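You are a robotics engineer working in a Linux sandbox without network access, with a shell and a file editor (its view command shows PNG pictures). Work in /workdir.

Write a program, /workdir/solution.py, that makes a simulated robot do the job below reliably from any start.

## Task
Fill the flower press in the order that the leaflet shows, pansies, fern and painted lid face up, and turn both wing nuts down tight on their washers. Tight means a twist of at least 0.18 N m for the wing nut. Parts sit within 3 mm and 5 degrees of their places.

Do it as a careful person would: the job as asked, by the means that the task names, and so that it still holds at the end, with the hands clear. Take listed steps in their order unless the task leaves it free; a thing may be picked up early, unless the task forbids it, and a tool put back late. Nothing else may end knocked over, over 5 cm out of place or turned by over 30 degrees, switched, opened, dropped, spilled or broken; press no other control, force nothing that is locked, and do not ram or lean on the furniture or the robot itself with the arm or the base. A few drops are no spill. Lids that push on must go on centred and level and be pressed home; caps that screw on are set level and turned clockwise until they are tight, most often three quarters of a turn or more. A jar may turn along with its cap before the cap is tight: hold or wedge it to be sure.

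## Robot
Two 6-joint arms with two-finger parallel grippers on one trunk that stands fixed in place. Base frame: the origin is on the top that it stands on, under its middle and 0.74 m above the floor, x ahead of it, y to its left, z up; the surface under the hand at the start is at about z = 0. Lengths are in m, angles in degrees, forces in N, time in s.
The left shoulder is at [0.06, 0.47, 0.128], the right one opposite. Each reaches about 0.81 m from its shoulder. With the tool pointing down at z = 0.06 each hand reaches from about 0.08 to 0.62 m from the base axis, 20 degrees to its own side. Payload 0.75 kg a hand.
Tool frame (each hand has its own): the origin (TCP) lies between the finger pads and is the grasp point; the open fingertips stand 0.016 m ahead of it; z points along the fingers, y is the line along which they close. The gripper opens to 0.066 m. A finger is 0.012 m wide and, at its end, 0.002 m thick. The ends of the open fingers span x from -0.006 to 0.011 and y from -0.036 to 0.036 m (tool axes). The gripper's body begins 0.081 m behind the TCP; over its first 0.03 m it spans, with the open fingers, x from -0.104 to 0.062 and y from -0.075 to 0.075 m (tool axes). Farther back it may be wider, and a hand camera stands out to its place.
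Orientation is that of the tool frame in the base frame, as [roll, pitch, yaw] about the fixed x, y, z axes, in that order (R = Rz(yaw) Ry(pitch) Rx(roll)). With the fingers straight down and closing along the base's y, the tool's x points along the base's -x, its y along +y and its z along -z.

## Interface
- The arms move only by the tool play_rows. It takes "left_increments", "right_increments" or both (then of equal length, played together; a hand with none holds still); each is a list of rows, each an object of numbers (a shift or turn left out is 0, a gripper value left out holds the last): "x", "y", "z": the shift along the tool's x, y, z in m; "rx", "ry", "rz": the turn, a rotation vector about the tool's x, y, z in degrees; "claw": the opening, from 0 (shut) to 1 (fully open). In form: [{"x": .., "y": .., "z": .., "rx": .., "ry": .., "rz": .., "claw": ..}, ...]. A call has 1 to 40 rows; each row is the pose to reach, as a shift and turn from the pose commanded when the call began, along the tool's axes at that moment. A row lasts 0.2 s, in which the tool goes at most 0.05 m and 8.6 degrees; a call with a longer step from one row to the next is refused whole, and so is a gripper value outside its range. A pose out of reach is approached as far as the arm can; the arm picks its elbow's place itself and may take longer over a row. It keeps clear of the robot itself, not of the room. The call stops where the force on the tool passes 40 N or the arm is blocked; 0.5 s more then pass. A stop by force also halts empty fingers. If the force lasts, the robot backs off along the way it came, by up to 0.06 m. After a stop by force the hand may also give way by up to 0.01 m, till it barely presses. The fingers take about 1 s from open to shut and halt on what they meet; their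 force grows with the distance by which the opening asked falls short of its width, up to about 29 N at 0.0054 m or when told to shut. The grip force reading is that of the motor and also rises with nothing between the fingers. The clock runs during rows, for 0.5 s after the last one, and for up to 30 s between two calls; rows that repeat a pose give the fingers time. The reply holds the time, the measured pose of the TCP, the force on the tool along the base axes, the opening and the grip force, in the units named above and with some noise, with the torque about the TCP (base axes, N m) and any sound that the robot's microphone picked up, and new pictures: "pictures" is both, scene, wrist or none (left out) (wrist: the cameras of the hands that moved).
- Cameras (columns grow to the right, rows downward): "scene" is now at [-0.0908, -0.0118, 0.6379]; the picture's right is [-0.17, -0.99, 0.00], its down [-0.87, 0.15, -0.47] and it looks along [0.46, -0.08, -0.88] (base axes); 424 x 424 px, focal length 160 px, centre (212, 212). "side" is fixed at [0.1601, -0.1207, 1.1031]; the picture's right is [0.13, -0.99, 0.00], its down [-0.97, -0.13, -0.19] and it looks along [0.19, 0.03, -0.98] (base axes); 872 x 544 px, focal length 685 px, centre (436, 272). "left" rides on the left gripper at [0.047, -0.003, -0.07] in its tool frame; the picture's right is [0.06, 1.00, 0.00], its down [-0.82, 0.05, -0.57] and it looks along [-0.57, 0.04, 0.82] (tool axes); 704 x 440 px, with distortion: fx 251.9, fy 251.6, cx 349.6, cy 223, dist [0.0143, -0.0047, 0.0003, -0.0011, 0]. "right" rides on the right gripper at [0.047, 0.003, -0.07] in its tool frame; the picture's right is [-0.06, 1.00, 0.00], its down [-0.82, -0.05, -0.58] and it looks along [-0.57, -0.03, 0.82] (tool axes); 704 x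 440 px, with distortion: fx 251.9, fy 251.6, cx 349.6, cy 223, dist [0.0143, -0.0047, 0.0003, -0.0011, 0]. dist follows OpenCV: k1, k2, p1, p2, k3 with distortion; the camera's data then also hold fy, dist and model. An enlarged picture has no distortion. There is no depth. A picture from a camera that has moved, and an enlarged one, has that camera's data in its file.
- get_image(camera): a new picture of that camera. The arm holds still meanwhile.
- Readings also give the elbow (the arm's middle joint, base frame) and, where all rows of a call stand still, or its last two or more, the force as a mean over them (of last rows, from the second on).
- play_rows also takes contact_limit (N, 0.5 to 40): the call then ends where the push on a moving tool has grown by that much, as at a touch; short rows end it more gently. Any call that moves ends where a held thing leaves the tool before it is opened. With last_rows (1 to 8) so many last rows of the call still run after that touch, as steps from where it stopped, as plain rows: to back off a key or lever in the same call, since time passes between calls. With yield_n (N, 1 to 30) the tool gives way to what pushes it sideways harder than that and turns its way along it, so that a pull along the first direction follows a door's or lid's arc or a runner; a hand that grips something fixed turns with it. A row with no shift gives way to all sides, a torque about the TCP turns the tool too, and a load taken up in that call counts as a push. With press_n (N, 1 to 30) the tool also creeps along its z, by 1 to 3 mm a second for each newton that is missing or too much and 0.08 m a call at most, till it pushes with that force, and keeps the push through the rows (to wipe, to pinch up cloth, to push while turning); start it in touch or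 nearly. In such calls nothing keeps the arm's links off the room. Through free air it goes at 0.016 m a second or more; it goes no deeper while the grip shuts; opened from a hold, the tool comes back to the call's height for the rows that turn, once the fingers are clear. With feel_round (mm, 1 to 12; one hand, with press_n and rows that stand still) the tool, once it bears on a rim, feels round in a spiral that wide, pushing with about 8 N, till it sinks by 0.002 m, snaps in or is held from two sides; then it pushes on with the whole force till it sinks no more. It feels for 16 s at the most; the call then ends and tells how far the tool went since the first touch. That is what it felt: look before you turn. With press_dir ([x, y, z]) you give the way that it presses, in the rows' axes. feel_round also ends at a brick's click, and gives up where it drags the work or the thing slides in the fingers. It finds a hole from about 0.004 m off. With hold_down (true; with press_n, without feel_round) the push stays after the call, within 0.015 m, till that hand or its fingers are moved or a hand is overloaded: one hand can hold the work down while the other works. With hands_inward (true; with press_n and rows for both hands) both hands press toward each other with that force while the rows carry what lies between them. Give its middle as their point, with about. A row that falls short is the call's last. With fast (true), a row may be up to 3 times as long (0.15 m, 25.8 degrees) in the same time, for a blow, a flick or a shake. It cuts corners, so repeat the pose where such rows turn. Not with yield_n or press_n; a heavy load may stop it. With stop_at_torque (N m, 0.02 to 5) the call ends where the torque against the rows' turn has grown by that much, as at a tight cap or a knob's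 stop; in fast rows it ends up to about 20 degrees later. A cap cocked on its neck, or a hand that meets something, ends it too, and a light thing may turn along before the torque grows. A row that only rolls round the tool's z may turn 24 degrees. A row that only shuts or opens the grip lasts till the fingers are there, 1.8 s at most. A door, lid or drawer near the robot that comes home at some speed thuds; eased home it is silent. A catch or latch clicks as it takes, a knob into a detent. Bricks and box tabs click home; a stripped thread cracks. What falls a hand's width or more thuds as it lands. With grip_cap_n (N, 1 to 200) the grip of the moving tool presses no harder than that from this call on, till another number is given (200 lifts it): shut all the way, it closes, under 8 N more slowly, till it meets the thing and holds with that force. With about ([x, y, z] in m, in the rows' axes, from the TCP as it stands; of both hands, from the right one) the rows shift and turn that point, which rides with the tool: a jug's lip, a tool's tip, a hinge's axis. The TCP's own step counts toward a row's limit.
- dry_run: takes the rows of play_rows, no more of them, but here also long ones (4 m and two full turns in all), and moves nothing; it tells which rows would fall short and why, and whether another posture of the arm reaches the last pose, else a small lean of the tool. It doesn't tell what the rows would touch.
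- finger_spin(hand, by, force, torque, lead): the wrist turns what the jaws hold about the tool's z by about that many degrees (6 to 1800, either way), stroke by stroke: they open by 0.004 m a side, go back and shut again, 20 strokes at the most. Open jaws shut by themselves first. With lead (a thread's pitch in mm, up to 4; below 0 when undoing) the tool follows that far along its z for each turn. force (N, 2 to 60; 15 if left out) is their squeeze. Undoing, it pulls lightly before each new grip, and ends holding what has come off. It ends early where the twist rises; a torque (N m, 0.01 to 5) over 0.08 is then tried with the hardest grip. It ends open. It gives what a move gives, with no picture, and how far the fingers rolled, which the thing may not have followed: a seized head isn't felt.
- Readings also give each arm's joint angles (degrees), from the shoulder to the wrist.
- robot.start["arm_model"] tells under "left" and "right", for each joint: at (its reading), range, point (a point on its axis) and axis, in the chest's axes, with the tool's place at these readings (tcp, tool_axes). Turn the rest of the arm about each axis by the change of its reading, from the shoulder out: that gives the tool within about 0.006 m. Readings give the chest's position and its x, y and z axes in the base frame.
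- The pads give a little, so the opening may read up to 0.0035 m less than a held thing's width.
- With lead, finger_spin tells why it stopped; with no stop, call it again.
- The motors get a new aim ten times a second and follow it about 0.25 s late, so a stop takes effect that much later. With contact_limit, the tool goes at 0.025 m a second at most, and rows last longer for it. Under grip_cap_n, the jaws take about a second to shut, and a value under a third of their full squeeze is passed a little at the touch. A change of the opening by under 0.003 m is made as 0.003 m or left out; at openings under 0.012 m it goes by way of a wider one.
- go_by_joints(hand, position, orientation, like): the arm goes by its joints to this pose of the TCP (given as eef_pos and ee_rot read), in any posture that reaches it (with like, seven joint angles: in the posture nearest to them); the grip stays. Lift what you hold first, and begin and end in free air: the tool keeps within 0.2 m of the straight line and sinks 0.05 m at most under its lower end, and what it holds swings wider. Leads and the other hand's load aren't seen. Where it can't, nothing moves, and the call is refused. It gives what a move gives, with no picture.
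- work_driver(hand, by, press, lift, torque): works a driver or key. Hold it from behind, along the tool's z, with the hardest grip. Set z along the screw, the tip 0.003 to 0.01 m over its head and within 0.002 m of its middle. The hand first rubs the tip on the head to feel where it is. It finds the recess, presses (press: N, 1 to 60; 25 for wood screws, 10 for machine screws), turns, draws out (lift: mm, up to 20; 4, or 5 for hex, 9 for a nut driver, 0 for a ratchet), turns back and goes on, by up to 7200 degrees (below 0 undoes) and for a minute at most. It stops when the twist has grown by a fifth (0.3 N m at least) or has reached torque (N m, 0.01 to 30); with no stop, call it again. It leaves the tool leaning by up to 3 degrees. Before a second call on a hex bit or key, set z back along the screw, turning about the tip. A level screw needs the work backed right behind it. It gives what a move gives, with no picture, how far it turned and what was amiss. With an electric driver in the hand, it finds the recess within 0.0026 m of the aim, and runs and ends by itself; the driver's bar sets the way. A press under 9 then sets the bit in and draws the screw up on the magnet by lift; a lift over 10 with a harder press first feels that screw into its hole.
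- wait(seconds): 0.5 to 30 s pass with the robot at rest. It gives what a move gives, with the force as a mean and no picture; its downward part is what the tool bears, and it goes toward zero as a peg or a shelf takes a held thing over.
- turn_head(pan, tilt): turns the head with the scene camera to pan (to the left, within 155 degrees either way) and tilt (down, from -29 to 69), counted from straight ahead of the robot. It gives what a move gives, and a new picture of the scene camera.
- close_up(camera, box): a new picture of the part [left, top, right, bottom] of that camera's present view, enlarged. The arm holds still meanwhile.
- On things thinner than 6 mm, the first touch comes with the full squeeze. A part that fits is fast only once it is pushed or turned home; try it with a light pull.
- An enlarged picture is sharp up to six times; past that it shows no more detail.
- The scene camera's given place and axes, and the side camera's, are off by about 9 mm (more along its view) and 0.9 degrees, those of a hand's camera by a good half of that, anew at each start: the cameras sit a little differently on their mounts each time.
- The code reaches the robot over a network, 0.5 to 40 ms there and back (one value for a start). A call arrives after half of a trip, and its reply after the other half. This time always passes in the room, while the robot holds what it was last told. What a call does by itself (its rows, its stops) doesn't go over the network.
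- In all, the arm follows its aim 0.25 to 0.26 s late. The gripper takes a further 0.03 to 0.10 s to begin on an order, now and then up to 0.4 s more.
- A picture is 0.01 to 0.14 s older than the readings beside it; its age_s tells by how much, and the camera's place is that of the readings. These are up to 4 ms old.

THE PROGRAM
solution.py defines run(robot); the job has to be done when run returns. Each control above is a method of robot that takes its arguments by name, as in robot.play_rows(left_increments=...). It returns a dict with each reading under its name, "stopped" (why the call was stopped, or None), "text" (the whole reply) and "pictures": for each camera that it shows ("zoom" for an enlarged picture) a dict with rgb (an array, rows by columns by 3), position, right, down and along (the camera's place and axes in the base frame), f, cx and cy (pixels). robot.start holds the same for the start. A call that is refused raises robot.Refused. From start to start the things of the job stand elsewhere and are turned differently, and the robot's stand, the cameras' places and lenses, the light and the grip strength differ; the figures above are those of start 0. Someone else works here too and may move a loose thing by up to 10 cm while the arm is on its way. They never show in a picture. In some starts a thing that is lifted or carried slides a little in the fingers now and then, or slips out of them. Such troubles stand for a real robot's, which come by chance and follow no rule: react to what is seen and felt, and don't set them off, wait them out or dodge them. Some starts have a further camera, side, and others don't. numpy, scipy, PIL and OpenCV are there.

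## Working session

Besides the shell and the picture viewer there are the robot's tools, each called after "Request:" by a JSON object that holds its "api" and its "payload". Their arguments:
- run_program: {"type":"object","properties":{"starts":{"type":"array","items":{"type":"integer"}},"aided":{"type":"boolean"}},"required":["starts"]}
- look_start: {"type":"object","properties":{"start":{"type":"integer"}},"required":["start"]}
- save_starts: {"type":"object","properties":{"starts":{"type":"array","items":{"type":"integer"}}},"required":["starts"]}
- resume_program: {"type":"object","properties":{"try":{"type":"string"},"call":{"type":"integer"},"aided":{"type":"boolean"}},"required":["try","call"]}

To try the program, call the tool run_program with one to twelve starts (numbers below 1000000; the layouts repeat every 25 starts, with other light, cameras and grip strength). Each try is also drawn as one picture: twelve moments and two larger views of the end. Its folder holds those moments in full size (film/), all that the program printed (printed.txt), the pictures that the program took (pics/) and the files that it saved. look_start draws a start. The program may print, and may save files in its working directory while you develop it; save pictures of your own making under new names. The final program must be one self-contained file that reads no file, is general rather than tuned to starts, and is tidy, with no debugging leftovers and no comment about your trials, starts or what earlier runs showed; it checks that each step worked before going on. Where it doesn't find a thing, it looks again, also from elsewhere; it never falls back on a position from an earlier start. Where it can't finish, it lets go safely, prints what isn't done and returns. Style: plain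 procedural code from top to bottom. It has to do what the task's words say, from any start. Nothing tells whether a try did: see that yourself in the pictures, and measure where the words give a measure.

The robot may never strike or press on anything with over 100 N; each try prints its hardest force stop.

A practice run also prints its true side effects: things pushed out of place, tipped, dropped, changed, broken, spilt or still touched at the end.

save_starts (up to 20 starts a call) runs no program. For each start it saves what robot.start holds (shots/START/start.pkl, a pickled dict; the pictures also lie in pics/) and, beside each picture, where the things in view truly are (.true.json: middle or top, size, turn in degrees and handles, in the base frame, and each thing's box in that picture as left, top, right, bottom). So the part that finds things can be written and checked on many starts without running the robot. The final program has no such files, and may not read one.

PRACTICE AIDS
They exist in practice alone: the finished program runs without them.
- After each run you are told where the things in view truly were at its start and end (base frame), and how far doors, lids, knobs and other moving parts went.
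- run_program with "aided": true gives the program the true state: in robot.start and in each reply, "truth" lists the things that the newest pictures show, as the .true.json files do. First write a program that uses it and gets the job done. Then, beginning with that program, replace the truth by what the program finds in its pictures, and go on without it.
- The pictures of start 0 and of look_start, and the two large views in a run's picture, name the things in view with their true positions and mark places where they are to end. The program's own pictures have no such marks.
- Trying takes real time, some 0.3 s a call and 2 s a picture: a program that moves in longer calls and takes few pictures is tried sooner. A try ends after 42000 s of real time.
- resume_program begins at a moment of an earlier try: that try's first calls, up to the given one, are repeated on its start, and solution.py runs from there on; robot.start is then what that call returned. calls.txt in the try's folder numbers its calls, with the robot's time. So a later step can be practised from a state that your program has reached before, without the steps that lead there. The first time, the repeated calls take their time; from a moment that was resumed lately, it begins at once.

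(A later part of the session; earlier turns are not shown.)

```bash
cd /workdir; cat src/p3_hands.py
```

```text
# ---------------------------------------------------------------- looking round

def get_bearings(w):
    for arm in w["arms"]:
        park(w, arm)
    if not any(arm["calibrated"] for arm in w["arms"]):
        find_board(w)
    for arm in w["arms"]:
        if not arm["calibrated"]:
            calibrate_hand(w, arm)
            park(w, arm)


def survey(w):
    """With the arms out of the way, picture the board and note where it is bare."""
    halves = [block((-0.2, 0.2), (-0.02 * side, 0.46 * side), (0, 0.05)) for side in (1, -1)]
    w["views"] = [study(head_picture(w, corners), w["head"]) for corners in halves]
    cells = level_grid((0, 0), BOARD + 0.01, 0.003, MAT)
    left, right = (sample(view["colours"]["mat"], project(view, cells)) > 0.5 for view in w["views"])
    inner = (abs(cells[..., :2]) < BOARD - 0.012).all(-1)
    taken = ~np.where(cells[..., 1] > 0, left, right) & inner
    taken = grow(ndimage.binary_opening(taken, np.ones((2, 2))), 1)
    w["maps"] = dict(cells=cells, room=ndimage.distance_transform_edt(~taken) * 0.003,
                     tops=cells[::2, ::2][taken[::2, ::2]] + 0.02 * UP)


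def see(w, arm):
    """A picture from one hand, less the fingers of both."""
    view = study(look(w, arm), arm)
    poses = [hand_pose(w, each) for each in w["arms"]]
    return without(view, [p + solid @ R.T for each, (p, R) in zip(w["arms"], poses) for solid in finger_solids(each["gap"])])


def rated(w, things):
    """The things that are likely enough and not in the press, the surest first; one that was missed before counts less."""
    things = [dict(thing, score=thing["score"] - 0.15 * sum(kind == thing["kind"] and norm(p - thing["p"]) < 0.02 for kind, p in w["missed"]))
              for thing in things if thing["kind"] in STAGES or apart(thing, w["press"]) > 0.03]
    return sorted([thing for thing in things if thing["score"] > 0.58], key=lambda thing: -thing["score"])


def press_solids(w):
    """The press as far as it is filled, with room round its studs for what sits on them."""
    press = w["press"]
    radius = 0.02 if press["kind"] == FILLED else 0.004
    posts = [press["p"] + disc(radius, (0.05, 0.085), x) @ press["R"].T for x in (-STUD, STUD)]
    return placed_solids(press["kind"], press["p"], press["R"]) + posts


def in_view(w, kind, views):
    if kind in STAGES:
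        return rated(w, [thing for thing in scan(views, kind, MAT) if (abs(thing["p"][:2]) < BOARD).all()])
    return rated(w, scan([without(view, press_solids(w)) for view in views], kind, MAT if kind == "nut" else RISER))


def locate(w, kind):
    """The loose parts of a kind. Where the head shows none, the hands look from several places."""
    found = in_view(w, kind, w["views"])
    for x, y, yaw in ((-0.2, 0.2, 0), (-0.1, 0.3, 90), (-0.02, 0.24, 150)):
        if not found:
            views = []
            for arm in w["arms"]:
                move(w, arm, np.array([x, arm["side"] * y, 0.2]), tool_down(-arm["side"] * yaw * RAD), speed=0.2)
                views.append(see(w, arm))
                park(w, arm)
            found = in_view(w, kind, views)
    if not found:
        raise Setback(f"no camera shows the {kind}")
    #D say('located', kind, [('%.2f' % t['score'], middle_of(t)[:2] * 1000) for t in found[:4]])
    return found


def stack_top(w):
    return MAT + PARTS[w["press"]["kind"]]["height"]


def on_press(w, x, height):
    """The point at x along the press and at a height over the floor of the board's frame."""
    return np.r_[(w["press"]["p"] + x * w["press"]["R"][:, 0])[:2], height]


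# ---------------------------------------------------------------- room for the hand

# Boxes that hold the hand above its fingertips, as lowest and highest corner in the tool frame.
HAND_BOXES = np.array([[[-0.025, -0.078, -0.102], [0.028, 0.078, -0.07]], [[0.03, -0.015, -0.1], [0.066, 0.015, -0.068]],
                       [[-0.115, -0.03, -0.145], [-0.04, 0.03, -0.094]], [[-0.04, -0.03, -0.2], [0.03, 0.03, -0.1]]])
STUD_TIP = MAT + STUD_TOP


def clearance(w, p, R, gap):
    """The least distance of the hand, but for its fingertips, from the board and what stands on it."""
    fingers = [[[-half, min(side * gap / 2, side * (gap / 2 + thick)), z - 0.03], [half + 0.004, max(side * gap / 2, side * (gap / 2 + thick)), z]]
               for side in (-1, 1) for z, half, thick in ((-0.012, 0.022, 0.02), (-0.042, 0.03, 0.024))]
    boxes = np.r_[HAND_BOXES, fingers]
    studs = [on_press(w, x, z) for x in (-STUD, STUD) for z in np.arange(STUD_TIP, 0.03, -0.005)]
    lid = w["press"]["p"] + block(np.linspace(-0.095, 0.095, 20), (-0.025, 0, 0.025), [stack_top(w) - MAT]) @ w["press"]["R"].T
    points = (np.r_[w["maps"]["tops"], studs, lid] - p) @ R
    points = points[norm(points) < 0.23]
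    outside = np.maximum(boxes[:, None, 0] - points, points - boxes[:, None, 1])
    lowest = min((p + block(*box.T) @ R.T)[:, 2].min() for box in boxes)
    return min(lowest - MAT, np.min(norm(np.maximum(outside, 0)) + np.minimum(outside.max(-1), 0), initial=1))


def held_pose(w, arm):
    p, R = hand_pose(w, arm)
    return p + R @ arm["held"]["p"], R @ arm["held"]["R"]


def tool_pose(arm, p, R):
    """The pose of the tool that gives the held part this pose."""
    axes = R @ arm["held"]["R"].T
    return p - axes @ arm["held"]["p"], axes


def hang(arm, R):
    """How far the fingers and what they hold reach below the grasp point, with the tool turned to R."""
    solids = finger_solids(arm["gap"])
    if arm["held"]:
        solids += placed_solids(arm["held"]["kind"], arm["held"]["p"], arm["held"]["R"])
    return -(np.concatenate(solids) @ R[2]).min()


def free_height(w, arm, R):
    """The height at which the hand and its load pass over all that stands on the board."""
    if arm["held"] and arm["held"]["kind"] in STAGES:
        return 0.06 + hang(arm, R)
    return STUD_TIP + 0.015 + 0.01 * any("nut" in fitted for fitted in w["fitted"].values()) + hang(arm, R)


def lift_clear(w, arm):
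    rise(w, arm, free_height(w, arm, hand_pose(w, arm)[1]))


def lean_to_reach(w, arm, p, R):
    origin, axes = w["board"]
    outward = p - axes.T @ (arm["shoulder"] - origin)
    axis = np.cross(outward, UP) / norm(outward[:2])
    leaned = [turn(angle * RAD * axis) @ R for angle in range(0, 31, 2)]
    return next((option for option in leaned if ease(w, arm, p, option) > -2 * RAD), R)


def travel(w, arm, p, R):
    """Rise, then cross the board to above a pose."""
    lift_clear(w, arm)
    above = np.r_[p[:2], max(p[2], free_height(w, arm, R))]
    move(w, arm, above, lean_to_reach(w, arm, above, R), speed=0.12 if arm["held"] else 0.2)


# ---------------------------------------------------------------- taking and setting down

# The grip on each kind, the place on the pads that meets it, and how far from its middle a layer is taken.
SQUEEZE = dict(card=14, felt=14, pansies=14, fern=14, lid=20, washer=12, nut=15)
PAD = np.array([0.003, 0, TIP])
OFF_MIDDLE = 0.035

# A lying nut is taken with the hand leaning one way (upright where there is no room), and stood up with it leaning the other way.
TAKING_LEANS = {-18: 0, 24: 0.1, -2: 0.8, 2: 0.8}
STANDING_LEANS = (50, -42)

# Lines across a nut that the fingers can close on: from tip to tip, and from edge to edge of one wing.
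WING_TIPS = np.array([[0, -0.0176, 0.0151], [0, 0.0176, 0.0151]])
ONE_WING = np.array([[0, 0.0066, 0.0124], [0, 0.0148, 0.0084]])


def is_lying(thing):
    return thing["kind"] == "nut" and tilt_of(thing["R"]) > 30 * RAD


def grips_on_lying_nut(nut):
    """A nut that rests on both wings is taken by their tips. One that rests on its hub would roll out of that grip: it is taken by one wing."""
    p, R, grips = nut["p"], nut["R"], []
    for lean, dislike in TAKING_LEANS.items():
        if tilt_of(R) > 103 * RAD:
            ways = [(WING_TIPS, -0.002, 0)]
        else:
            ways = [(ONE_WING * [1, side, 1], 0.005, 0.6 * (side * R[2, 1] < -8 * RAD)) for side in (1, -1)]
        for span, along, mark in ways:
            ends = p + span @ R.T
            outward = np.cross(ends[1] - ends[0], UP)
            A = tool_down(heading(outward * (outward @ R[:, 2])) + np.pi * (lean > 0), lean * RAD)
            pad = PAD - [np.sign(lean) * (along + 0.003 * (abs(lean) < 10)), 0, 0]
            grips.append((np.r_[ends.mean(0)[:2], MAT] - A @ pad, A, span, min(mark + dislike, 0.9)))
    return grips


def grips_on(arm, thing):
    """Ways to grip a part: the tool's pose, the line across the part that the fingers close on, and a mark against the less liked."""
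    kind, p, R = thing["kind"], thing["p"], thing["R"]
    across = np.outer((-0.5, 0.5), [0, PARTS[kind]["width"], 0])
    if is_lying(thing):
        grips = grips_on_lying_nut(thing)
    elif kind == "nut":
        grips = [(p + R[:, 2] * 0.005 + TIP * UP, tool_down(heading(R[:, 0]) + yaw), WING_TIPS, 0) for yaw in (0, np.pi)]
    elif kind == "washer":
        axes = [tool_down(yaw * RAD) for yaw in range(0, 360, 15)]
        grips = [(p - 0.002 * UP - A @ PAD, A, across @ A.T @ R, 0.1 * abs(A[1, 0])) for A in axes]
    elif kind in STAGES:
        ways = [(R @ tool_down(yaw, lean * RAD), x, 8 * abs(x) + abs(lean) / 100) for yaw in (0, np.pi)
                for x in (-0.025, 0, 0.025) for lean in (-16, -8, 0, 8, 16)]
        grips = [(p + R @ [x, 0, 0.005] - A @ PAD, A, across + [x, 0, 0], mark) for A, x, mark in ways]
    else:
        depth = 0.002 if tilt_of(R) < 0.1 * RAD else 0.007
        ways = [(R @ tool_down(yaw), -np.cos(yaw) * x, 10 * abs(x - OFF_MIDDLE)) for yaw in (0, np.pi) for x in (0.015, OFF_MIDDLE, 0.06)]
        grips = [(p + R @ [x, 0, -depth] - A @ PAD, A, across + [x, 0, 0], mark + 0.3 * (arm["side"] * A[0, 0] < 0 and kind in PRINTS))
                 for A, x, mark in ways]
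    ways = []
    for place, A, span, mark in grips:
        width = norm(span[1] - span[0])
        lowest = (block((-0.002, 0.008), (-width / 2, width / 2), [TIP]) @ A[2]).min()
        ways.append(dict(p=np.r_[place[:2], max(place[2], MAT - lowest)], R=A, span=span, mark=mark, width=width, opening=min(width + 0.014, OPENING)))
    return ways


def best_grip(w, arm, thing, view=None):
    """The grip that the arm reaches with most room to spare, with its merit: under 0 if none will do."""
    view = view or w["views"][int(thing["p"][1] < 0)]
    grips = grips_on(arm, thing)
    for grip in grips:
        p, R, gap = grip["p"], grip["R"], grip["opening"]
        grip["merit"] = ease(w, arm, p, R) / (12 * RAD) + 0.5
        if grip["merit"] > 0:
            feet = p + block((-0.002, 0.003, 0.008), np.outer((-1, 1), gap / 2 + np.array([-0.003, 0, 0.003])).ravel(), [TIP]) @ R.T
            pixels = project(view, feet)[None]
            own = silhouette(view, placed_solids(thing["kind"], thing["p"], thing["R"]))
            crowded = (sample(view["seen"] & ~own, pixels) * (1 - sample(view["colours"]["mat"], pixels))).mean()
            grip["merit"] = min(grip["merit"], clearance(w, p, R, gap) / 0.008, 1.5) * max(1 - 2 * crowded, 0.2) * (1 - grip["mark"])
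    return max(grips, key=lambda grip: grip["merit"])


def ease_of_taking(w, thing):
    return max(best_grip(w, arm, thing)["merit"] for arm in w["arms"])


def best_arm(w, thing):
    merit, arm = max(((best_grip(w, arm, thing)["merit"], arm) for arm in w["arms"]), key=lambda pair: pair[0])
    if merit < 0:
        raise Setback(f"neither hand can grip the {thing['kind']} where it lies")
    return arm


def snap_to_rest(thing):
    """A part that is seen level and near the board or its risers lies exactly so."""
    if tilt_of(thing["R"]) < 3 * RAD:
        for level in (MAT, RISER):
            if abs(thing["p"][2] - level) < 0.003:
                return dict(thing, p=np.r_[thing["p"][:2], level], R=rot_z(heading(thing["R"][:, 0])))
    return thing


def look_closer(w, arm, thing, half):
    """Find a part again in the hand's camera."""
    view, found = see(w, arm), []
    for level in [MAT] if thing["kind"] == "nut" else [thing["p"][2], MAT, RISER, RISER + 0.008]:
        if not any(t["score"] > 0.85 for t in found):
            found += [t for t in measure(view, thing["kind"], np.r_[middle_of(thing)[:2], level], half) if t["score"] > 0.55]
    if not found:
        w["missed"].append((thing["kind"], thing["p"]))
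        raise Setback(f"the hand's camera does not show the {thing['kind']} where it was seen before")
    thing = max(found, key=lambda t: t["score"] - 3 * norm(middle_of(t) - middle_of(thing)))
    rested = snap_to_rest(thing)
    if rested is not thing:
        p, R, _ = fit_outline(view, thing["kind"], rested["p"], rested["R"], freedom(x=0.002, yaw=3), 0.002)
        thing = dict(thing, p=p, R=R)
    #D say('closer', thing['kind'], '%.2f' % thing['score'], middle_of(thing) * 1000, 'tilt %.0f' % (tilt_of(thing['R']) / RAD), 'roll %.0f' % (np.arcsin(thing['R'][2, 1]) / RAD), trs(w, thing['kind'], near=thing['p']))
    return thing, view


def take(w, arm, thing):
    """Look at a part from far and from near, grip it and make sure that it is held."""
    kind = thing["kind"]
    grip = best_grip(w, arm, thing)
    set_fingers(w, arm, OPENING)
    travel(w, arm, grip["p"], tool_down(heading(-grip["R"][:, 0])))
    thing, view = look_closer(w, arm, thing, 0.06)
    grip = best_grip(w, arm, thing, view)
    if grip["merit"] < 0:
        raise Setback(f"the {arm['name']} hand has no room to grip the {kind}")
    p, R, hover = grip["p"], grip["R"], (PARTS[kind]["height"] + 0.008) * UP
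    travel(w, arm, p, R)
    set_fingers(w, arm, grip["opening"])
    move(w, arm, p + hover, lean_to_reach(w, arm, p + hover, R), speed=0.1)
    thing, _ = look_closer(w, arm, thing, 0.012)
    grip = min(grips_on(arm, thing), key=lambda grip: norm(grip["p"] - p) + 0.1 * norm(turn_vector(grip["R"] @ R.T)))
    settle(w, arm, grip["p"], grip["R"], min(hover[2] / 2 + 0.003, 0.016), within=0.0012 if is_plate(kind) else 0.0007)
    dip(w, arm, grip["p"][2] - 0.001 * is_lying(thing))
    set_fingers(w, arm, 0, SQUEEZE.get(kind, 25))
    #D say('gripped', hs(w, arm), 'miss', (hand_pose(w, arm)[0] - grip['p']) * 1000, 'merit', grip['mark'])
    if abs(arm["gap"] - grip["width"] + 0.001) > 0.0035:
        raise Setback(f"the fingers shut to {arm['gap'] * 1000:.0f} mm, not on the {kind}")

    # Shutting centres the part between the fingers and squares it with them.
    p, R = hand_pose(w, arm)
    ends = (thing["p"] + grip["span"] @ thing["R"].T - p) @ R
    across = (ends[1] - ends[0]) / grip["width"]
    axes = turn(np.cross(across, [0, np.sign(across[1]), 0])) @ R.T @ thing["R"]
    arm["held"] = dict(kind=kind, p=ends.mean(0) * [1, 0, 1] - axes @ grip["span"].mean(0), R=axes, gap=arm["gap"], origin=thing)


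def measure_hold(w, arm, view):
    """See how the part sits in the fingers now. Gives how far that is from how it sat before."""
    held, (p, R) = arm["held"], hand_pose(w, arm)
    kind, before = held["kind"], held_pose(w, arm)
    free = np.kron(np.eye(2), R) * ([0.004, 0.001, 0.003, RAD, 6 * RAD, RAD] if is_plate(kind) else [0.003, 0.001, 0.0015, 0, 0, 3 * RAD])
    if is_lying(held["origin"]):
        free[3:, 3:] = 4 * RAD * R
    place, axes, share = fit_outline(view, kind, *before, free, 0.002)
    #D say('first %.2f' % share)
    if share < (0.75 if is_plate(kind) else 0.55):
        free[3:, 4] = 6 * RAD * R[:, 1]
        tries = [(before[0] + R @ [x, 0, z], turn(R[:, 1] * pitch * RAD) @ before[1])
                 for x in (-0.006, 0, 0.006) for z in (0, 0.003) for pitch in (-12, -4, 0, 4, 12)]
        place, axes, share = max([(place, axes, share + 0.05)] + [fit_outline(view, kind, *guess, free, 0.004) for guess in tries], key=lambda fit: fit[2])
    if share < 0.4:
        raise Setback(f"the {kind} is not seen between the fingers")
    moved = norm(np.concatenate(placed_solids(kind, place, axes)) - np.concatenate(placed_solids(kind, *before))).max()
    held.update(p=R.T @ (place - p), R=R.T @ axes)
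    #D say('hold %.2f moved %.1f' % (share, moved * 1000), held['p'] * 1000, 'z', held['R'][:2, 2] / RAD, 'at', place * 1000, 'tilt', axes[:2, 2] / RAD, trs(w, kind, near=place))
    return moved


def let_go(w, arm):
    arm["held"] = None
    set_fingers(w, arm, min(arm["gap"] + 0.014, OPENING))
    lift_clear(w, arm)


def set_down(w, arm, p, R, floor=MAT):
    """Stand the held part on the board or its risers, with the tool above p and turned to R."""
    travel(w, arm, p, R)
    settle(w, arm, np.r_[p[:2], floor + hang(arm, R)], R, 0.01, within=0.002, tries=3)
    standing_up = arm["held"]["kind"] == "nut" and tilt_of(R @ arm["held"]["R"]) < 45 * RAD
    dip(w, arm, floor + hang(arm, R) + (0.001 if standing_up else -0.0005))
    #D say('down', hs(w, arm))
    let_go(w, arm)


def put_back(w, arm):
    thing = arm["held"]["origin"]
    set_down(w, arm, *tool_pose(arm, thing["p"], thing["R"]), floor=MAT if thing["kind"] == "nut" else thing["p"][2])


def set_aside(w, arm, near, taker, keep_off=None):
    """Set the held part down on bare board within the taker's reach, as near to a point as there is room.

    A nut is stood on its foot; if the hand cannot turn it that far at once, it is laid on its side for a second go.
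    """
    held, maps = arm["held"], w["maps"]
    if held["kind"] == "nut" and abs(held["R"][2, 2]) < 0.85:
        slant = turn([np.clip(np.arcsin(held["R"][1, 2]), -14 * RAD, 14 * RAD), 0, 0])
        leaned = [tool_down(0, lean * RAD) for lean in np.linspace(0, STANDING_LEANS[int(held["R"][0, 2] > 0)], 26)]
        axes = slant @ leaned[-1]
        if tilt_of(axes @ held["R"]) > 36 * RAD:
            axes = min(leaned, key=lambda A: abs(tilt_of(A @ held["R"]) - 89 * RAD))
        options = [rot_z(yaw * RAD) @ axes for yaw in range(0, 360, 20)]
    else:
        options = [rot_z(yaw * RAD) @ held["R"].T for yaw in range(0, 360, 45)]
    radius = PARTS[held["kind"]]["width"] / 2 + 0.018
    usable = (maps["room"] > radius) & (abs(maps["cells"][..., :2]) < BOARD - radius).all(-1)
    spots = maps["cells"][::3, ::3][usable[::3, ::3]]
    for spot in spots[np.argsort(norm(spots[:, :2] - near[:2]))]:
        if ease(w, taker, spot + 0.05 * UP, tool_down(0)) < 2 * RAD:
            continue
        choices = []
        for R in options:
            thing = dict(kind=held["kind"], p=spot, R=rot_z(heading((R @ held["R"])[:, 0])))
            p = np.r_[(spot - R @ held["p"])[:2], MAT + hang(arm, R)]
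            cells = (spine(thing)[None, :, :2] - maps["cells"][0, 0, :2]) / 0.003
            if (ease(w, arm, p, R) > 0 and sample(maps["room"] * usable, cells).min() > radius
                    and (not keep_off or apart(thing, keep_off) > radius + 0.045)):
                choices.append((min(ease(w, arm, p, R) / (20 * RAD), clearance(w, p, R, arm["gap"] + 0.012) / 0.015), p, R))
        merit, p, R = max(choices, key=lambda choice: choice[0], default=(0, None, None))
        if merit > 0.3:
            return set_down(w, arm, p, R)
    raise Setback(f"there is no room to set the {held['kind']} down")
```

```bash
cd /workdir; cat src/p4_task.py; cat dev/debug.py; cat dev/t29.py; cat dev/off.py
```

```text
# ---------------------------------------------------------------- the work place

def work_place(w):
    """Where the press is to stand: along the near edge of the board, between the two arms."""
    return dict(w["press"], p=np.array([-0.145, -w["board"][0][1], MAT]), R=rot_z(np.pi / 2))


def find_press(w):
    """Place the press, with its x axis toward the stud of the left arm."""
    press = w["press"]
    found = in_view(w, press["kind"], w["views"])
    unsure, w["press in doubt"] = "p" not in press or w["press in doubt"], False
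    if unsure and not found:
        found = locate(w, press["kind"])
    if found:
        seen = dict(press, p=np.r_[found[0]["p"][:2], MAT], R=rot_z(heading(found[0]["R"][:, 0]) % np.pi))
        if unsure or norm(spine(seen) - spine(press)).max() > 0.008:
            press.update(seen)
    #D say('press', ['%.2f' % t['score'] for t in found], press['p'] * 1000, '%.1f' % (heading(press['R'][:, 0]) / RAD), trs(w, 'base'))


def is_at_work_place(w):
    press, goal = w["press"], work_place(w)
    ends = [on_press(w, STUD * side, MAT) - goal["p"] - goal["R"] @ [STUD * side, 0, 0] for side in (1, -1)]
    reach = [ease(w, arm, on_press(w, STUD * arm["side"], STUD_TIP + 0.04), tool_down(0)) for arm in w["arms"]]
    return norm(np.array(ends)).max() < 0.03 and min(reach) > 2 * RAD and abs(press["p"][0]) < BOARD[0] - 0.025


def is_in_the_way(w, thing):
    return apart(thing, work_place(w)) < PARTS[thing["kind"]]["width"] / 2 + (0.055 if thing["kind"] == "nut" else 0.036)


def shift_part(w, thing, taker=None):
    """Move a part out of the work place and toward the arm that is to take it; a nut is stood up on the way."""
    arm = taker if taker and best_grip(w, taker, thing)["merit"] > 0.35 else best_arm(w, thing)
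    taker, goal = taker or arm, work_place(w)
    take(w, arm, thing)
    rise(w, arm, 0.06)
    measure_hold(w, arm, see(w, arm))
    near = goal["p"] + [0.015, 0.22 * taker["side"], 0] if thing["kind"] == "nut" else thing["p"]
    set_aside(w, arm, near, taker, goal if arm is taker else None)


def is_ready_for(w, arm, thing):
    return not is_lying(thing) and best_grip(w, arm, thing)["merit"] > 0.2


def ready_a_nut(w):
    """Stand one more nut up beside the work place, on the side of the arm that will need it. Gives whether one needed that."""
    takers = [arm for arm in w["arms"] if "nut" not in w["fitted"][arm["side"]]]
    nuts = sorted(in_view(w, "nut", w["views"])[:len(takers)], key=lambda nut: -nut["p"][1])
    #D say('nuts', [('%.2f' % t['score'], middle_of(t)[:2] * 1000, round(tilt_of(t['R']) / RAD)) for t in nuts])
    if len(nuts) < len(takers):
        takers = [max(takers, key=lambda arm: best_grip(w, arm, nut)["merit"]) for nut in nuts]
    waiting = [(nut, arm) for nut, arm in zip(nuts, takers)
               if is_in_the_way(w, nut) or (not is_ready_for(w, arm, nut) and ease_of_taking(w, nut) > 0.35)]
    if waiting:
        shift_part(w, *max(waiting, key=lambda pair: best_grip(w, pair[1], pair[0])["merit"]))
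    return bool(waiting)


def move_press(w):
    """Clear the work place and stand the press there."""
    if ready_a_nut(w):
        return
    goal = work_place(w)
    if sample(w["maps"]["room"], (spine(goal)[None, :, :2] - w["maps"]["cells"][0, 0, :2]) / 0.003).min() < 0.03:
        for kind in dict.fromkeys(LEAFLET + ["washer"]):
            for thing in in_view(w, kind, w["views"]):
                if is_in_the_way(w, thing):
                    return shift_part(w, thing)
    arm = best_arm(w, w["press"])
    w["press in doubt"] = True
    take(w, arm, w["press"])
    lift_clear(w, arm)
    measure_hold(w, arm, see(w, arm))
    options = [tool_pose(arm, goal["p"], goal["R"] @ rot_z(yaw)) for yaw in (0, np.pi)]
    if any(w["fitted"].values()):
        options = [min(options, key=lambda pose: norm(turn_vector(pose[1] @ hand_pose(w, arm)[1].T)))]
    set_down(w, arm, *max(options, key=lambda pose: ease(w, arm, *pose)))
    w["press"] = goal


# ---------------------------------------------------------------- onto the studs

def along_press(w, arm):
    """Tool axes that point down, with the camera looking toward the other arm's end of the press."""
    return w["press"]["R"] @ tool_down(np.pi * (arm["side"] > 0))


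def seat_of(w, arm, kind):
    """Where a part comes to rest on the press."""
    return on_press(w, 0 if is_plate(kind) else STUD * arm["side"], stack_top(w) + PARTS["washer"]["height"] * (kind == "nut"))


def view_press(w, arm, kind):
    """A picture of the press from above the seat of a part."""
    travel(w, arm, on_press(w, arm["side"] * (OFF_MIDDLE if is_plate(kind) else STUD + 0.02), 0), along_press(w, arm))
    return see(w, arm)


def measure_press(w, arm, view):
    """Place the press by its body, and then exactly by those studs that are to take a part."""
    press = w["press"]
    if arm["held"]:
        view = without(view, placed_solids(arm["held"]["kind"], *held_pose(w, arm)))
    fits = [fit_outline(view, press["kind"], guess, press["R"], freedom(x=0.004, yaw=3), 0.004) for guess in around(press["p"], 0.005)]
    p, R, share = max(fits, key=lambda fit: fit[2])
    #D say('body %.2f' % share, p * 1000, '%.1f' % (heading(R[:, 0]) / RAD), trs(w, 'base'))
    if arm["held"] and share > 0.5:
        free = freedom(x=0.002, yaw=press["kind"] != FILLED)
        if press["kind"] == FILLED:
            view = without(view, [p + disc(0.02, (0.05, 0.09), -STUD * arm["side"]) @ R.T])
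        guesses = p + block(np.linspace(-0.004, 0.004, 5), (-0.002, 0, 0.002), [0]) @ R.T
        p, R, _ = max((fit_outline(view, "studs", guess, R, free, 0.0015) for guess in guesses), key=lambda fit: fit[2])
        p, R, share = fit_outline(view, "studs", p, R, free, 0.001)
        #D say('studs %.2f' % share, p * 1000, '%.1f' % (heading(R[:, 0]) / RAD))
    if share < 0.5:
        w["press in doubt"] = True
        raise Setback("the hand's camera does not show the press where it was")
    press.update(p=p, R=R)


def over_studs(w, arm, height):
    """The pose of the tool that has the held part in line with the studs, with its underside at that height."""
    kind = arm["held"]["kind"]
    poses = [tool_pose(arm, np.r_[seat_of(w, arm, kind)[:2], height], w["press"]["R"] @ rot_z(yaw * RAD))
             for yaw in range(0, 360, 180 if is_plate(kind) else 5)]
    return max(poses, key=lambda pose: pose[1][:, 0] @ along_press(w, arm)[:, 0])


def bring_over(w, arm):
    """Carry the held part to where the studs show beside it, look, and then line it up just above them."""
    kind = arm["held"]["kind"]
    p, R = over_studs(w, arm, STUD_TIP + 0.012)
    travel(w, arm, p + R @ dict(washer=[-0.03, 0, 0], nut=[0.052, 0, 0]).get(kind, [0.02, 0.047 * arm["side"], 0]), R)
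    view = see(w, arm)
    measure_hold(w, arm, view)
    measure_press(w, arm, view)
    for _ in range(3):
        travel(w, arm, *over_studs(w, arm, STUD_TIP))
        if measure_hold(w, arm, see(w, arm)) < 0.003:
            p, R = over_studs(w, arm, STUD_TIP - 0.001)
            if settle(w, arm, p, R, 0.007, within=0.0005, lever=0.08 * is_plate(kind), slant=(2.5 if kind == "washer" else 1.5) * RAD):
                #D say('over', hs(w, arm), held_pose(w, arm)[0] * 1000, '%.1f' % (heading(held_pose(w, arm)[1][:, 0]) / RAD))
                return
    raise Setback(f"the {kind} does not stay in line with the studs")


def thread_on(w, arm):
    """Pass the held part over the studs and let it go: a layer or washer at its seat, a nut once its thread has caught."""
    kind = arm["held"]["kind"]
    w["in doubt"] = (arm, kind)
    for _ in range(3 if is_plate(kind) else 1):
        bring_over(w, arm)
        dip(w, arm, over_studs(w, arm, STUD_TIP - 0.007)[0][2])
        #D say('dipped', hs(w, arm), held_pose(w, arm)[0] * 1000, '%.1f' % (heading(held_pose(w, arm)[1][:, 0]) / RAD))
        if measure_hold(w, arm, see(w, arm)) < 0.0025 and held_pose(w, arm)[0][2] < STUD_TIP - 0.004:
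            if kind == "nut":
                roll(w, arm, min(130 * RAD, 170 * RAD - arm["q"][5]), step=8 * RAD, stop_at_torque=0.15)
            else:
                p, R = over_studs(w, arm, stack_top(w) + 0.003)
                move(w, arm, np.r_[p[:2], max(p[2], stack_top(w) + 0.001 + TIP)], R, speed=0.04, free=False)
                #D say('slid', hs(w, arm), held_pose(w, arm)[0] * 1000, '%.1f' % (heading(held_pose(w, arm)[1][:, 0]) / RAD))
            return let_go(w, arm)
    raise Setback(f"the {kind} does not go onto the studs")


def seated_pose(w, arm, kind, view):
    """The pose of a part that is seen on the studs, at or near its seat; None if it is not there."""
    seat, axes = seat_of(w, arm, kind), w["press"]["R"]
    if kind == "nut":
        guesses = [(seat + z * UP, rot_z(yaw * RAD)) for z in (0.0015, 0.0055) for yaw in range(0, 180, 15)]
        fits = [fit_outline(view, kind, p, R, freedom(0.002, 0.003, 0.5, 10), 0.003) for p, R in guesses]
    else:
        fits = [fit_outline(view, kind, seat, axes, freedom(0.003, 0.004, 2, 2) if is_plate(kind) else freedom(0.002, 0.001), 0.004)]
    p, R, share = max(fits, key=lambda fit: fit[2])
    filled = overlap(view, kind, p, R)
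    #D say('seated', kind, '%.2f %.2f' % (share, filled), (p - seat) * 1000, R[:2, 2] / RAD, trs(w, kind, near=seat))
    if share + filled > 0.9 and norm((p - seat)[:2]) < 0.004 and -0.002 < (p - seat)[2] < (0.011 if kind == "nut" else 0.002) and tilt_of(R) < 2 * RAD:
        return p, R
    return None


def check_fitting(w):
    """Look whether the part that was last brought to the press sits on it, and count it if it does."""
    arm, kind = w["in doubt"]
    seated = seated_pose(w, arm, kind, view_press(w, arm, kind))
    w["in doubt"] = None
    if not seated:
        raise Setback(f"the {kind} is not seen in its place on the press")
    if is_plate(kind):
        w["press"]["kind"] = STAGES[STAGES.index(w["press"]["kind"]) + 1]
    else:
        w["fitted"][arm["side"]].append(kind)


def add_layer(w):
    found = locate(w, LEAFLET[STAGES.index(w["press"]["kind"])])
    thing = max(found, key=lambda thing: thing["score"] + 0.5 * min(ease_of_taking(w, thing), 0.6))
    arm = best_arm(w, thing)
    take(w, arm, thing)
    thread_on(w, arm)
    check_fitting(w)


def add_to_stud(w, arm, kind):
    """Put a washer or a nut on the arm's stud, or first move it to where that arm can take it."""
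    found = locate(w, kind)[:sum(kind not in fitted for fitted in w["fitted"].values())]
    thing = max(found, key=lambda thing: arm["side"] * thing["p"][1])
    if not is_ready_for(w, arm, thing):
        return shift_part(w, thing, arm)
    take(w, arm, thing)
    thread_on(w, arm)
    check_fitting(w)


# ---------------------------------------------------------------- turning the nuts

# Height of the grasp point with the fingers beside the wings, and the twist to reach: well over the 0.18 N m asked for.
WING_HEIGHT = 0.0945
TWIST = 0.3


def hold_press(w, arm):
    """Grip the press by the arm's end of its base, leaning out of the other hand's way."""
    set_fingers(w, arm, OPENING)
    measure_press(w, arm, view_press(w, arm, "washer"))
    R = w["press"]["R"] @ tool_down(np.pi * (arm["side"] < 0), -20 * RAD)
    p = on_press(w, 0.075 * arm["side"], MAT + 0.008) - R @ PAD
    travel(w, arm, p, R)
    settle(w, arm, p + 0.06 * UP, R, 0, within=0.0015, tries=4)
    move(w, arm, p, R, speed=0.04)
    set_fingers(w, arm, 0, 20)
    #D say('holding', hs(w, arm))
    if abs(arm["gap"] - PARTS["base"]["width"]) > 0.004:
        raise Setback(f"the fingers shut to {arm['gap'] * 1000:.0f} mm, not on the press")


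def straddle_nut(w, arm):
    """Put the open fingers on both sides of the nut's wings. Gives its place and how far it is above its washer."""
    set_fingers(w, arm, 0.05)
    view = view_press(w, arm, "nut")
    measure_press(w, arm, view)
    seated = seated_pose(w, arm, "nut", view)
    if not seated:
        raise Setback("the nut is not seen on its stud")
    p, R = seated
    axes = [tool_down(heading(R[:, 1]) + yaw) for yaw in (0, np.pi)]
    R = min(axes, key=lambda A: wrap(joints_for(w, arm, p, A)[5] - 15 * RAD))
    goal = np.r_[p[:2], WING_HEIGHT] - R @ [0.001, 0, 0]
    travel(w, arm, goal, R)
    settle(w, arm, goal, R, 0, within=0.0008, lever=0)
    #D nutstate(w, arm, 'straddled')
    return goal, p[2] - seat_of(w, arm, "nut")[2]


def stay_at(w, arm, goal):
    """Rolling shakes the arm's joints free of their friction, and the hand may then creep; lead it back."""
    p, R = hand_pose(w, arm)
    if norm(goal - p) > 0.002:
        #D say('drifted', (goal - p) * 1000)
        settle(w, arm, goal, tool_down(heading(-R[:, 0])), 0, within=0.0015, lever=0, tries=3)


def run_down(w, arm, goal, height):
    """Push the wings round with half-shut fingers, half a turn a stroke, until the nut meets its washer."""
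    for _ in range(int(height / 0.0005) + 2):
        set_fingers(w, arm, 0.019)
        if roll(w, arm, 120 * RAD - arm["aim"][5], stop_at_torque=0.1):
            break
        set_fingers(w, arm, 0.048)
        roll(w, arm, -222 * RAD)
        stay_at(w, arm, goal)
    #D nutstate(w, arm, 'run down')


def twist_tight(w, arm, goal):
    """Grip the nut by its hub and turn it in small steps. Gives whether the twist, less the wrist's friction, got high enough."""
    def twist_after(angle):
        stopped = roll(w, arm, angle, step=5 * RAD, stop_at_torque=TWIST + 0.15)
        return stopped, arm["torque"][2]

    roll(w, arm, -9 * RAD)
    friction = np.mean([twist_after(3 * RAD)[1] for _ in range(3)])
    stay_at(w, arm, goal)
    set_fingers(w, arm, 0)
    #D nutstate(w, arm, 'hub friction %.2f' % friction)
    twists = [0]
    while arm["aim"][5] < 160 * RAD and abs(arm["gap"] - 2 * HUB) < 0.004:
        stopped, twist = twist_after(10 * RAD)
        twists.append(twist - friction)
        if stopped or min(twists[-2:]) > TWIST:
            #D nutstate(w, arm, 'twisted %s' % np.round(twists, 2).tolist())
            return not stopped or "torque" in stopped
    #D nutstate(w, arm, 'not tight %s' % np.round(twists, 2).tolist())
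    return False


def screw_down(w, arm):
    helper = next(other for other in w["arms"] if other is not arm)
    hold_press(w, helper)
    tight = False
    for _ in range(8):
        goal, height = straddle_nut(w, arm)
        if height > 0.001:
            run_down(w, arm, goal, height)
        else:
            tight = twist_tight(w, arm, goal)
        let_go(w, arm)
        fix_command(w, arm)
        if tight:
            break
    park(w, arm)
    let_go(w, helper)
    if not tight:
        raise Setback("the nut does not turn down tight")
    w["fitted"][arm["side"]].append("twist")


# ---------------------------------------------------------------- the job

def left_to_do(w):
    """The steps that remain, in their order, each with its words, its function and that function's further arguments."""
    steps = [(f"put on layer {n + 1} ({kind})", add_layer, ()) for n, kind in enumerate(LEAFLET)][STAGES.index(w["press"]["kind"]):]
    for arm in w["arms"]:
        if "washer" not in w["fitted"][arm["side"]]:
            steps.append((f"put on the {arm['name']} washer", add_to_stud, (arm, "washer")))
    for arm in w["arms"]:
        if "nut" not in w["fitted"][arm["side"]]:
            steps.append((f"put on the {arm['name']} wing nut", add_to_stud, (arm, "nut")))
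        if "twist" not in w["fitted"][arm["side"]]:
            steps.append((f"tighten the {arm['name']} wing nut", screw_down, (arm,)))
    if w["fitted"][1].count("twist") < 2:
        steps.append(("make sure that the left wing nut has stayed tight", screw_down, (w["arms"][0],)))
    return steps


def free_hands(w):
    """After a setback, put back what is held and draw both hands clear."""
    for arm in sorted(w["arms"], key=lambda arm: -hand_pose(w, arm)[0][2]):
        if arm["held"] and arm["gap"] > arm["held"]["gap"] - 0.004:
            try:
                lift_clear(w, arm)
                fix_command(w, arm)
                put_back(w, arm)
                w["in doubt"] = None
            except Setback as setback:
                print(f"Setback: {setback}.")
        let_go(w, arm)
        fix_command(w, arm)


def next_step(w):
    get_bearings(w)
    survey(w)
    find_press(w)
    if w["in doubt"]:
        check_fitting(w)
    elif not is_at_work_place(w):
        move_press(w)
    else:
        _, step, arguments = left_to_do(w)[0]
        step(w, *arguments)


def make_world(robot):
    """All that is known of the robot and the job, in one dictionary."""
    return {"robot": robot, "arms": [make_arm(robot.start, name) for name in ("left", "right")], "board": (np.zeros(3), np.eye(3)),
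            "press": dict(kind="base"), "fitted": {1: [], -1: []}, "in doubt": None, "press in doubt": False, "missed": []}


def do_job(w):
    shaken, idle = False, 0
    while left_to_do(w) and idle < 24:
        remaining = len(left_to_do(w))
        try:
            if shaken:
                free_hands(w)
            shaken = False
            next_step(w)
        except (Setback, w["robot"].Refused) as setback:
            print(f"Setback: {setback}.")
            #D say('SETBACK', setback); w['setbacks'] = w.get('setbacks', 0) + 1
            shaken = True
        idle = 0 if len(left_to_do(w)) < remaining else idle + 1
        #D if not shaken: mark(w, left_to_do(w)[0][0] if left_to_do(w) else 'end')
        #D if w.get('setbacks', 0) >= _MAXSET: break
    try:
        if shaken:
            free_hands(w)
        for arm in w["arms"]:
            park(w, arm)
    except (Setback, w["robot"].Refused) as setback:
        print(f"Setback: {setback}.")
    for words, _, _ in left_to_do(w):
        print(f"Not done: {words}.")


def run(robot):
    do_job(make_world(robot))

# ======== development wrapper (not part of the final program)
import pickle as _pk, copy as _cp, base64 as _b64, zlib as _zl, traceback as _tb, sys as _sys, time as _time
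np.set_printoptions(precision=1, suppress=True, linewidth=200)
_LOG = []; _W = {}; _MARK = {}; _TXT = []; _MAXSET = 12
class _Rob:
    def __init__(s, r):
        s._r = r; s.start = r.start; s.Refused = r.Refused; s.truth = r.start.get('truth'); s.last = r.start
        s._keep('start', {}, r.start)
    def _keep(s, name, kw, rep):
        q = dict(rep); q['pictures'] = {c: {k: v for k, v in p.items() if k != 'rgb'} for c, p in rep.get('pictures', {}).items()}
        f = _sys._getframe(); st = []
        while f and len(st) < 12:
            st.append(f.f_code.co_name); f = f.f_back
        ws = _W.get('w')
        snap = _cp.deepcopy({k: v for k, v in ws.items() if k not in ('robot', 'head', 'maps', 'views')}) if ws and q['pictures'] else None
        if snap and 'head' in ws: snap['head'] = {k: ws['head'][k] for k in 'pR'}
        _LOG.append((name, kw, q, st[2:], snap))
    def __getattr__(s, name):
        def call(**kw):
            rep = getattr(s._r, name)(**kw); s._keep(name, kw, rep)
            if rep.get('truth') and rep.get('pictures'): s.truth = rep['truth']
            if 'time_s' in rep: s.last = rep
            if rep.get('stopped'): say('STOPPED', _LOG[-1][3][:5], rep['stopped'][:90])
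            if rep.get('sound'): say('SOUND', rep['sound'])
            return rep
        return call
def mark(w, name):
    take_readings(w, w['robot'].wait(seconds=0.5))
    n = len(_LOG) - 1 + _BASE
    _MARK[n] = _pk.dumps({k: (dict(v, rgb=v['rgb'] * 0) if k == 'head' else v) for k, v in w.items() if k not in ('robot', 'views', 'maps')})
    say('MARK next:', name, 't=%.0f cpu=%.0f' % (w['robot'].last['time_s'], _time.process_time()))
def say(*a): _TXT.append('[%d] ' % (len(_LOG) - 1 + _BASE) + ' '.join(map(str, a)))
def run(robot):
    r = _Rob(robot)
    try:
        if _STATE:
            w = _pk.loads(_zl.decompress(_b64.b64decode(_STATE))); w['robot'] = r; w['setbacks'] = 0
        else:
            w = make_world(r)
        _W['w'] = w
        if r.truth: true_board(w)
        main(w, bool(_STATE))
    except Exception:
        print(_tb.format_exc()[-900:]); say(_tb.format_exc())
    finally:
        print('calls', len(_LOG), 'cpu %.0f' % _time.process_time(), 'setbacks', _W['w'].get('setbacks', 0))
        open('dbg.txt', 'w').write('\n'.join(_TXT) + '\n')
        open('log.pkl.z', 'wb').write(_zl.compress(_pk.dumps((_LOG, _MARK))))
def main(w, resumed): do_job(w)
_print = print
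def print(*a):
    if not str(a[0]).startswith(('Setback', 'Not done')): _print(*a)
    elif str(a[0]).startswith('Not done') and not _W.get('nd'): _W['nd'] = 1; _print(*a)
def true_board(w):
    if 'tb' not in w:
        T = w['robot'].start['truth']
        ys = {'felt': (0.408, -0.156), 'corr': (0.324, 0.156, -0.408), 'fern': (0.24,), 'pans': (-0.24,), 'pain': (-0.324,)}
        b = [t for t in T if 'project board' in t['name']][0]
        A, B = [], []
        for t in T:
            if t['name'][:4] in ys and 'centre' in t:
                y = min(ys[t['name'][:4]], key=lambda y: abs(y - t['centre'][1] + b['centre'][1]))
                A.append(y); B.append(t['centre'][:2])
        c = np.polyfit(A, np.array(B), 1)
        R = rot_z(np.arctan2(-c[0, 0], c[0, 1]))
        w['tb'] = (np.r_[c[1], 0] - 0.02 * R[:, 0], R)
    return w['tb']
def tru(w, name, fresh=None):
    if not w['robot'].truth: return []
    name = 'press base' if name in STAGES else dict(pansies='pansy', nut='wing nut', lid='press lid', card='corr').get(name, name)
    if fresh: w['robot'].get_image(camera=fresh)
    o, R = true_board(w)
    return [(R.T @ (np.array(t['centre']) - o), wrap(t['yaw'] * RAD - heading(R[:, 0])), t['tilt']) for t in w['robot'].truth if name in t['name'] and 'centre' in t and 'yaw' in t]
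def trs(w, name, fresh=None, near=None):
    T = tru(w, name, fresh)
    if near is not None: T = sorted(T, key=lambda t: norm(t[0] - near))[:1]
    return '| ' + ' '.join('%s y%.0f t%s' % (p * 1000, y / RAD, t) for p, y, t in T)
def hs(w, a):
    p, R = hand_pose(w, a); r = w['robot'].last; n = a['name']
    return '%s p%s yaw%.1f z%s gap%.1f gf%.1f F%s T%s' % (n[0], p * 1000, heading(-R[:, 0]) / RAD, R[:2, 2] / RAD, r[n + '_finger_gap'] * 1000, r[n + '_grip_force'], np.array(r[n + '_wrist_force']), r[n + '_ft_torque'])
def nutstate(w, a, label):
    r = w['robot']; r.truth = r.last.get('truth') or r.truth
    say(label, hs(w, a), 'q5 %.0f' % (a['q'][5] / RAD), trs(w, 'nut', near=hand_pose(w, a)[0]), trs(w, 'base'))
exec(open('dev/off.py').read())
run=sys.argv[1]; L=load(run); ims=[]
for i in map(int,sys.argv[2:]):
    w,arm,v=hview(L,i); press=w['press']
    if arm['held']: v=without(v,placed_solids(arm['held']['kind'],*held_pose(w,arm)))
    fits=[fit_outline(v,press['kind'],g,press['R'],freedom(x=0.004,yaw=3),0.004) for g in around(press['p'],0.005)]
    p,R,share=max(fits,key=lambda f:f[2]); p2,R2,s2=fit_outline(v,'studs',p,R,freedom(x=0.0015,yaw=1),0.002)
    print(i,share,p*1000,s2,p2*1000,[(n,p*1000,y/RAD,t) for n,p,y,t in truths(L,i,w) if 'base' in n])
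    im=draw(v,[dict(kind=press['kind'],p=p,R=R),dict(kind='studs',p=p2,R=R2)],k=2); ims.append(im)
mont(ims,'pics/a1.png',2,900)
"""offline helpers"""
import sys,glob,pickle,zlib,json,os,time,copy
sys.path.insert(0,'/workdir/dev')
exec(''.join(open(f).read() for f in sorted(glob.glob('/workdir/src/p*.py'))))
from mont import mont
np.set_printoptions(precision=1,suppress=True,linewidth=200)
def load(run):
    L,M=pickle.loads(zlib.decompress(open(f'/workdir/runs/{run}/log.pkl.z','rb').read()))
    files={}
    for f in sorted(glob.glob(f'/workdir/runs/{run}/pics/*.png'),key=lambda f:int(os.path.basename(f).split('_')[0])): files.setdefault(os.path.basename(f)[:-4].split('_')[1],[]).append(f)
    for e in reversed(L):
        for c,p in e[2]['pictures'].items(): p['file']=files[c].pop() if files.get(c) else None
    return L
def raw(e):
    c,p=list(e[2]['pictures'].items())[0]
    return c,make_view(dict(p,rgb=cv2.imread(p['file'])[...,::-1]))
def hview(L,i,refine=True):
    c,v=raw(L[i]); w=copy.deepcopy(L[i][4]); arm=[a for a in w['arms'] if a['name']==c][0]
    v['p'],v['R']=camera_pose(w,arm,arm['q'],arm['errors'])
    placed=refine and (place_by_grid(v,False) or place_by_grid(v,True))
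    if placed: learn_from_view(w,arm,arm['q'],placed); v['p'],v['R']=camera_pose(w,arm,arm['q'],arm['errors'])
    p,R=hand_pose(w,arm); v=without(study(v,arm),[p+f@R.T for f in finger_solids(arm['gap'])])
    return w,arm,v
def board_frame(s):
    T={(t['name'],tuple(t['centre'])):t for f in glob.glob(f'/workdir/shots/{s%25}/pics/*.true.json') for t in json.load(open(f))['things'] if 'centre' in t}.values()
    Ls=np.array(sorted([t['centre'][:2] for t in T if t['name'][:4] in('corr','felt','fern','pans','pain')],key=lambda c:c[1]))
    R=rot_z(-np.arctan(np.polyfit(Ls[:,1],Ls[:,0],1)[0]))
    return np.r_[Ls.mean(0),0]-R[:,0]*0.02,R,list(T)
def rect(v,c,half,res,R=np.eye(3)):
    a,b=np.meshgrid(np.arange(-half,half,res),np.arange(half,-half,-res))
    q=project(v,c+a[...,None]*R[:,0]+b[...,None]*R[:,1]).astype(np.float32)
    return cv2.remap(v['rgb'],q[...,0],q[...,1],cv2.INTER_CUBIC)[...,::-1].copy()

def zview(L,i):
    c,v=raw(L[i]); return study(dict(v,**L[i][4]['head']),{})
def draw(v,things,im=None,k=1):
    im=cv2.resize(v['rgb'][...,::-1],None,fx=k,fy=k,interpolation=cv2.INTER_CUBIC) if im is None else im
    for t in things:
        pts,_=outline(v,t['kind'],t['p'],t['R'])
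        for u in (project(v,pts)+.5)*k-.5: cv2.circle(im,tuple(np.round(u).astype(int).tolist()),int(k>2),(0,255,0) if t['kind']!='base' else (0,0,255),-1)
    return im
def truths(L,i,w):
    o,R=w['tb']; return [(t['name'],R.T@(np.array(t['centre'])-o),wrap(t['yaw']*RAD-heading(R[:,0])),t['tilt']) for t in L[i][2].get('truth',[]) if 'centre' in t and 'yaw' in t]
```

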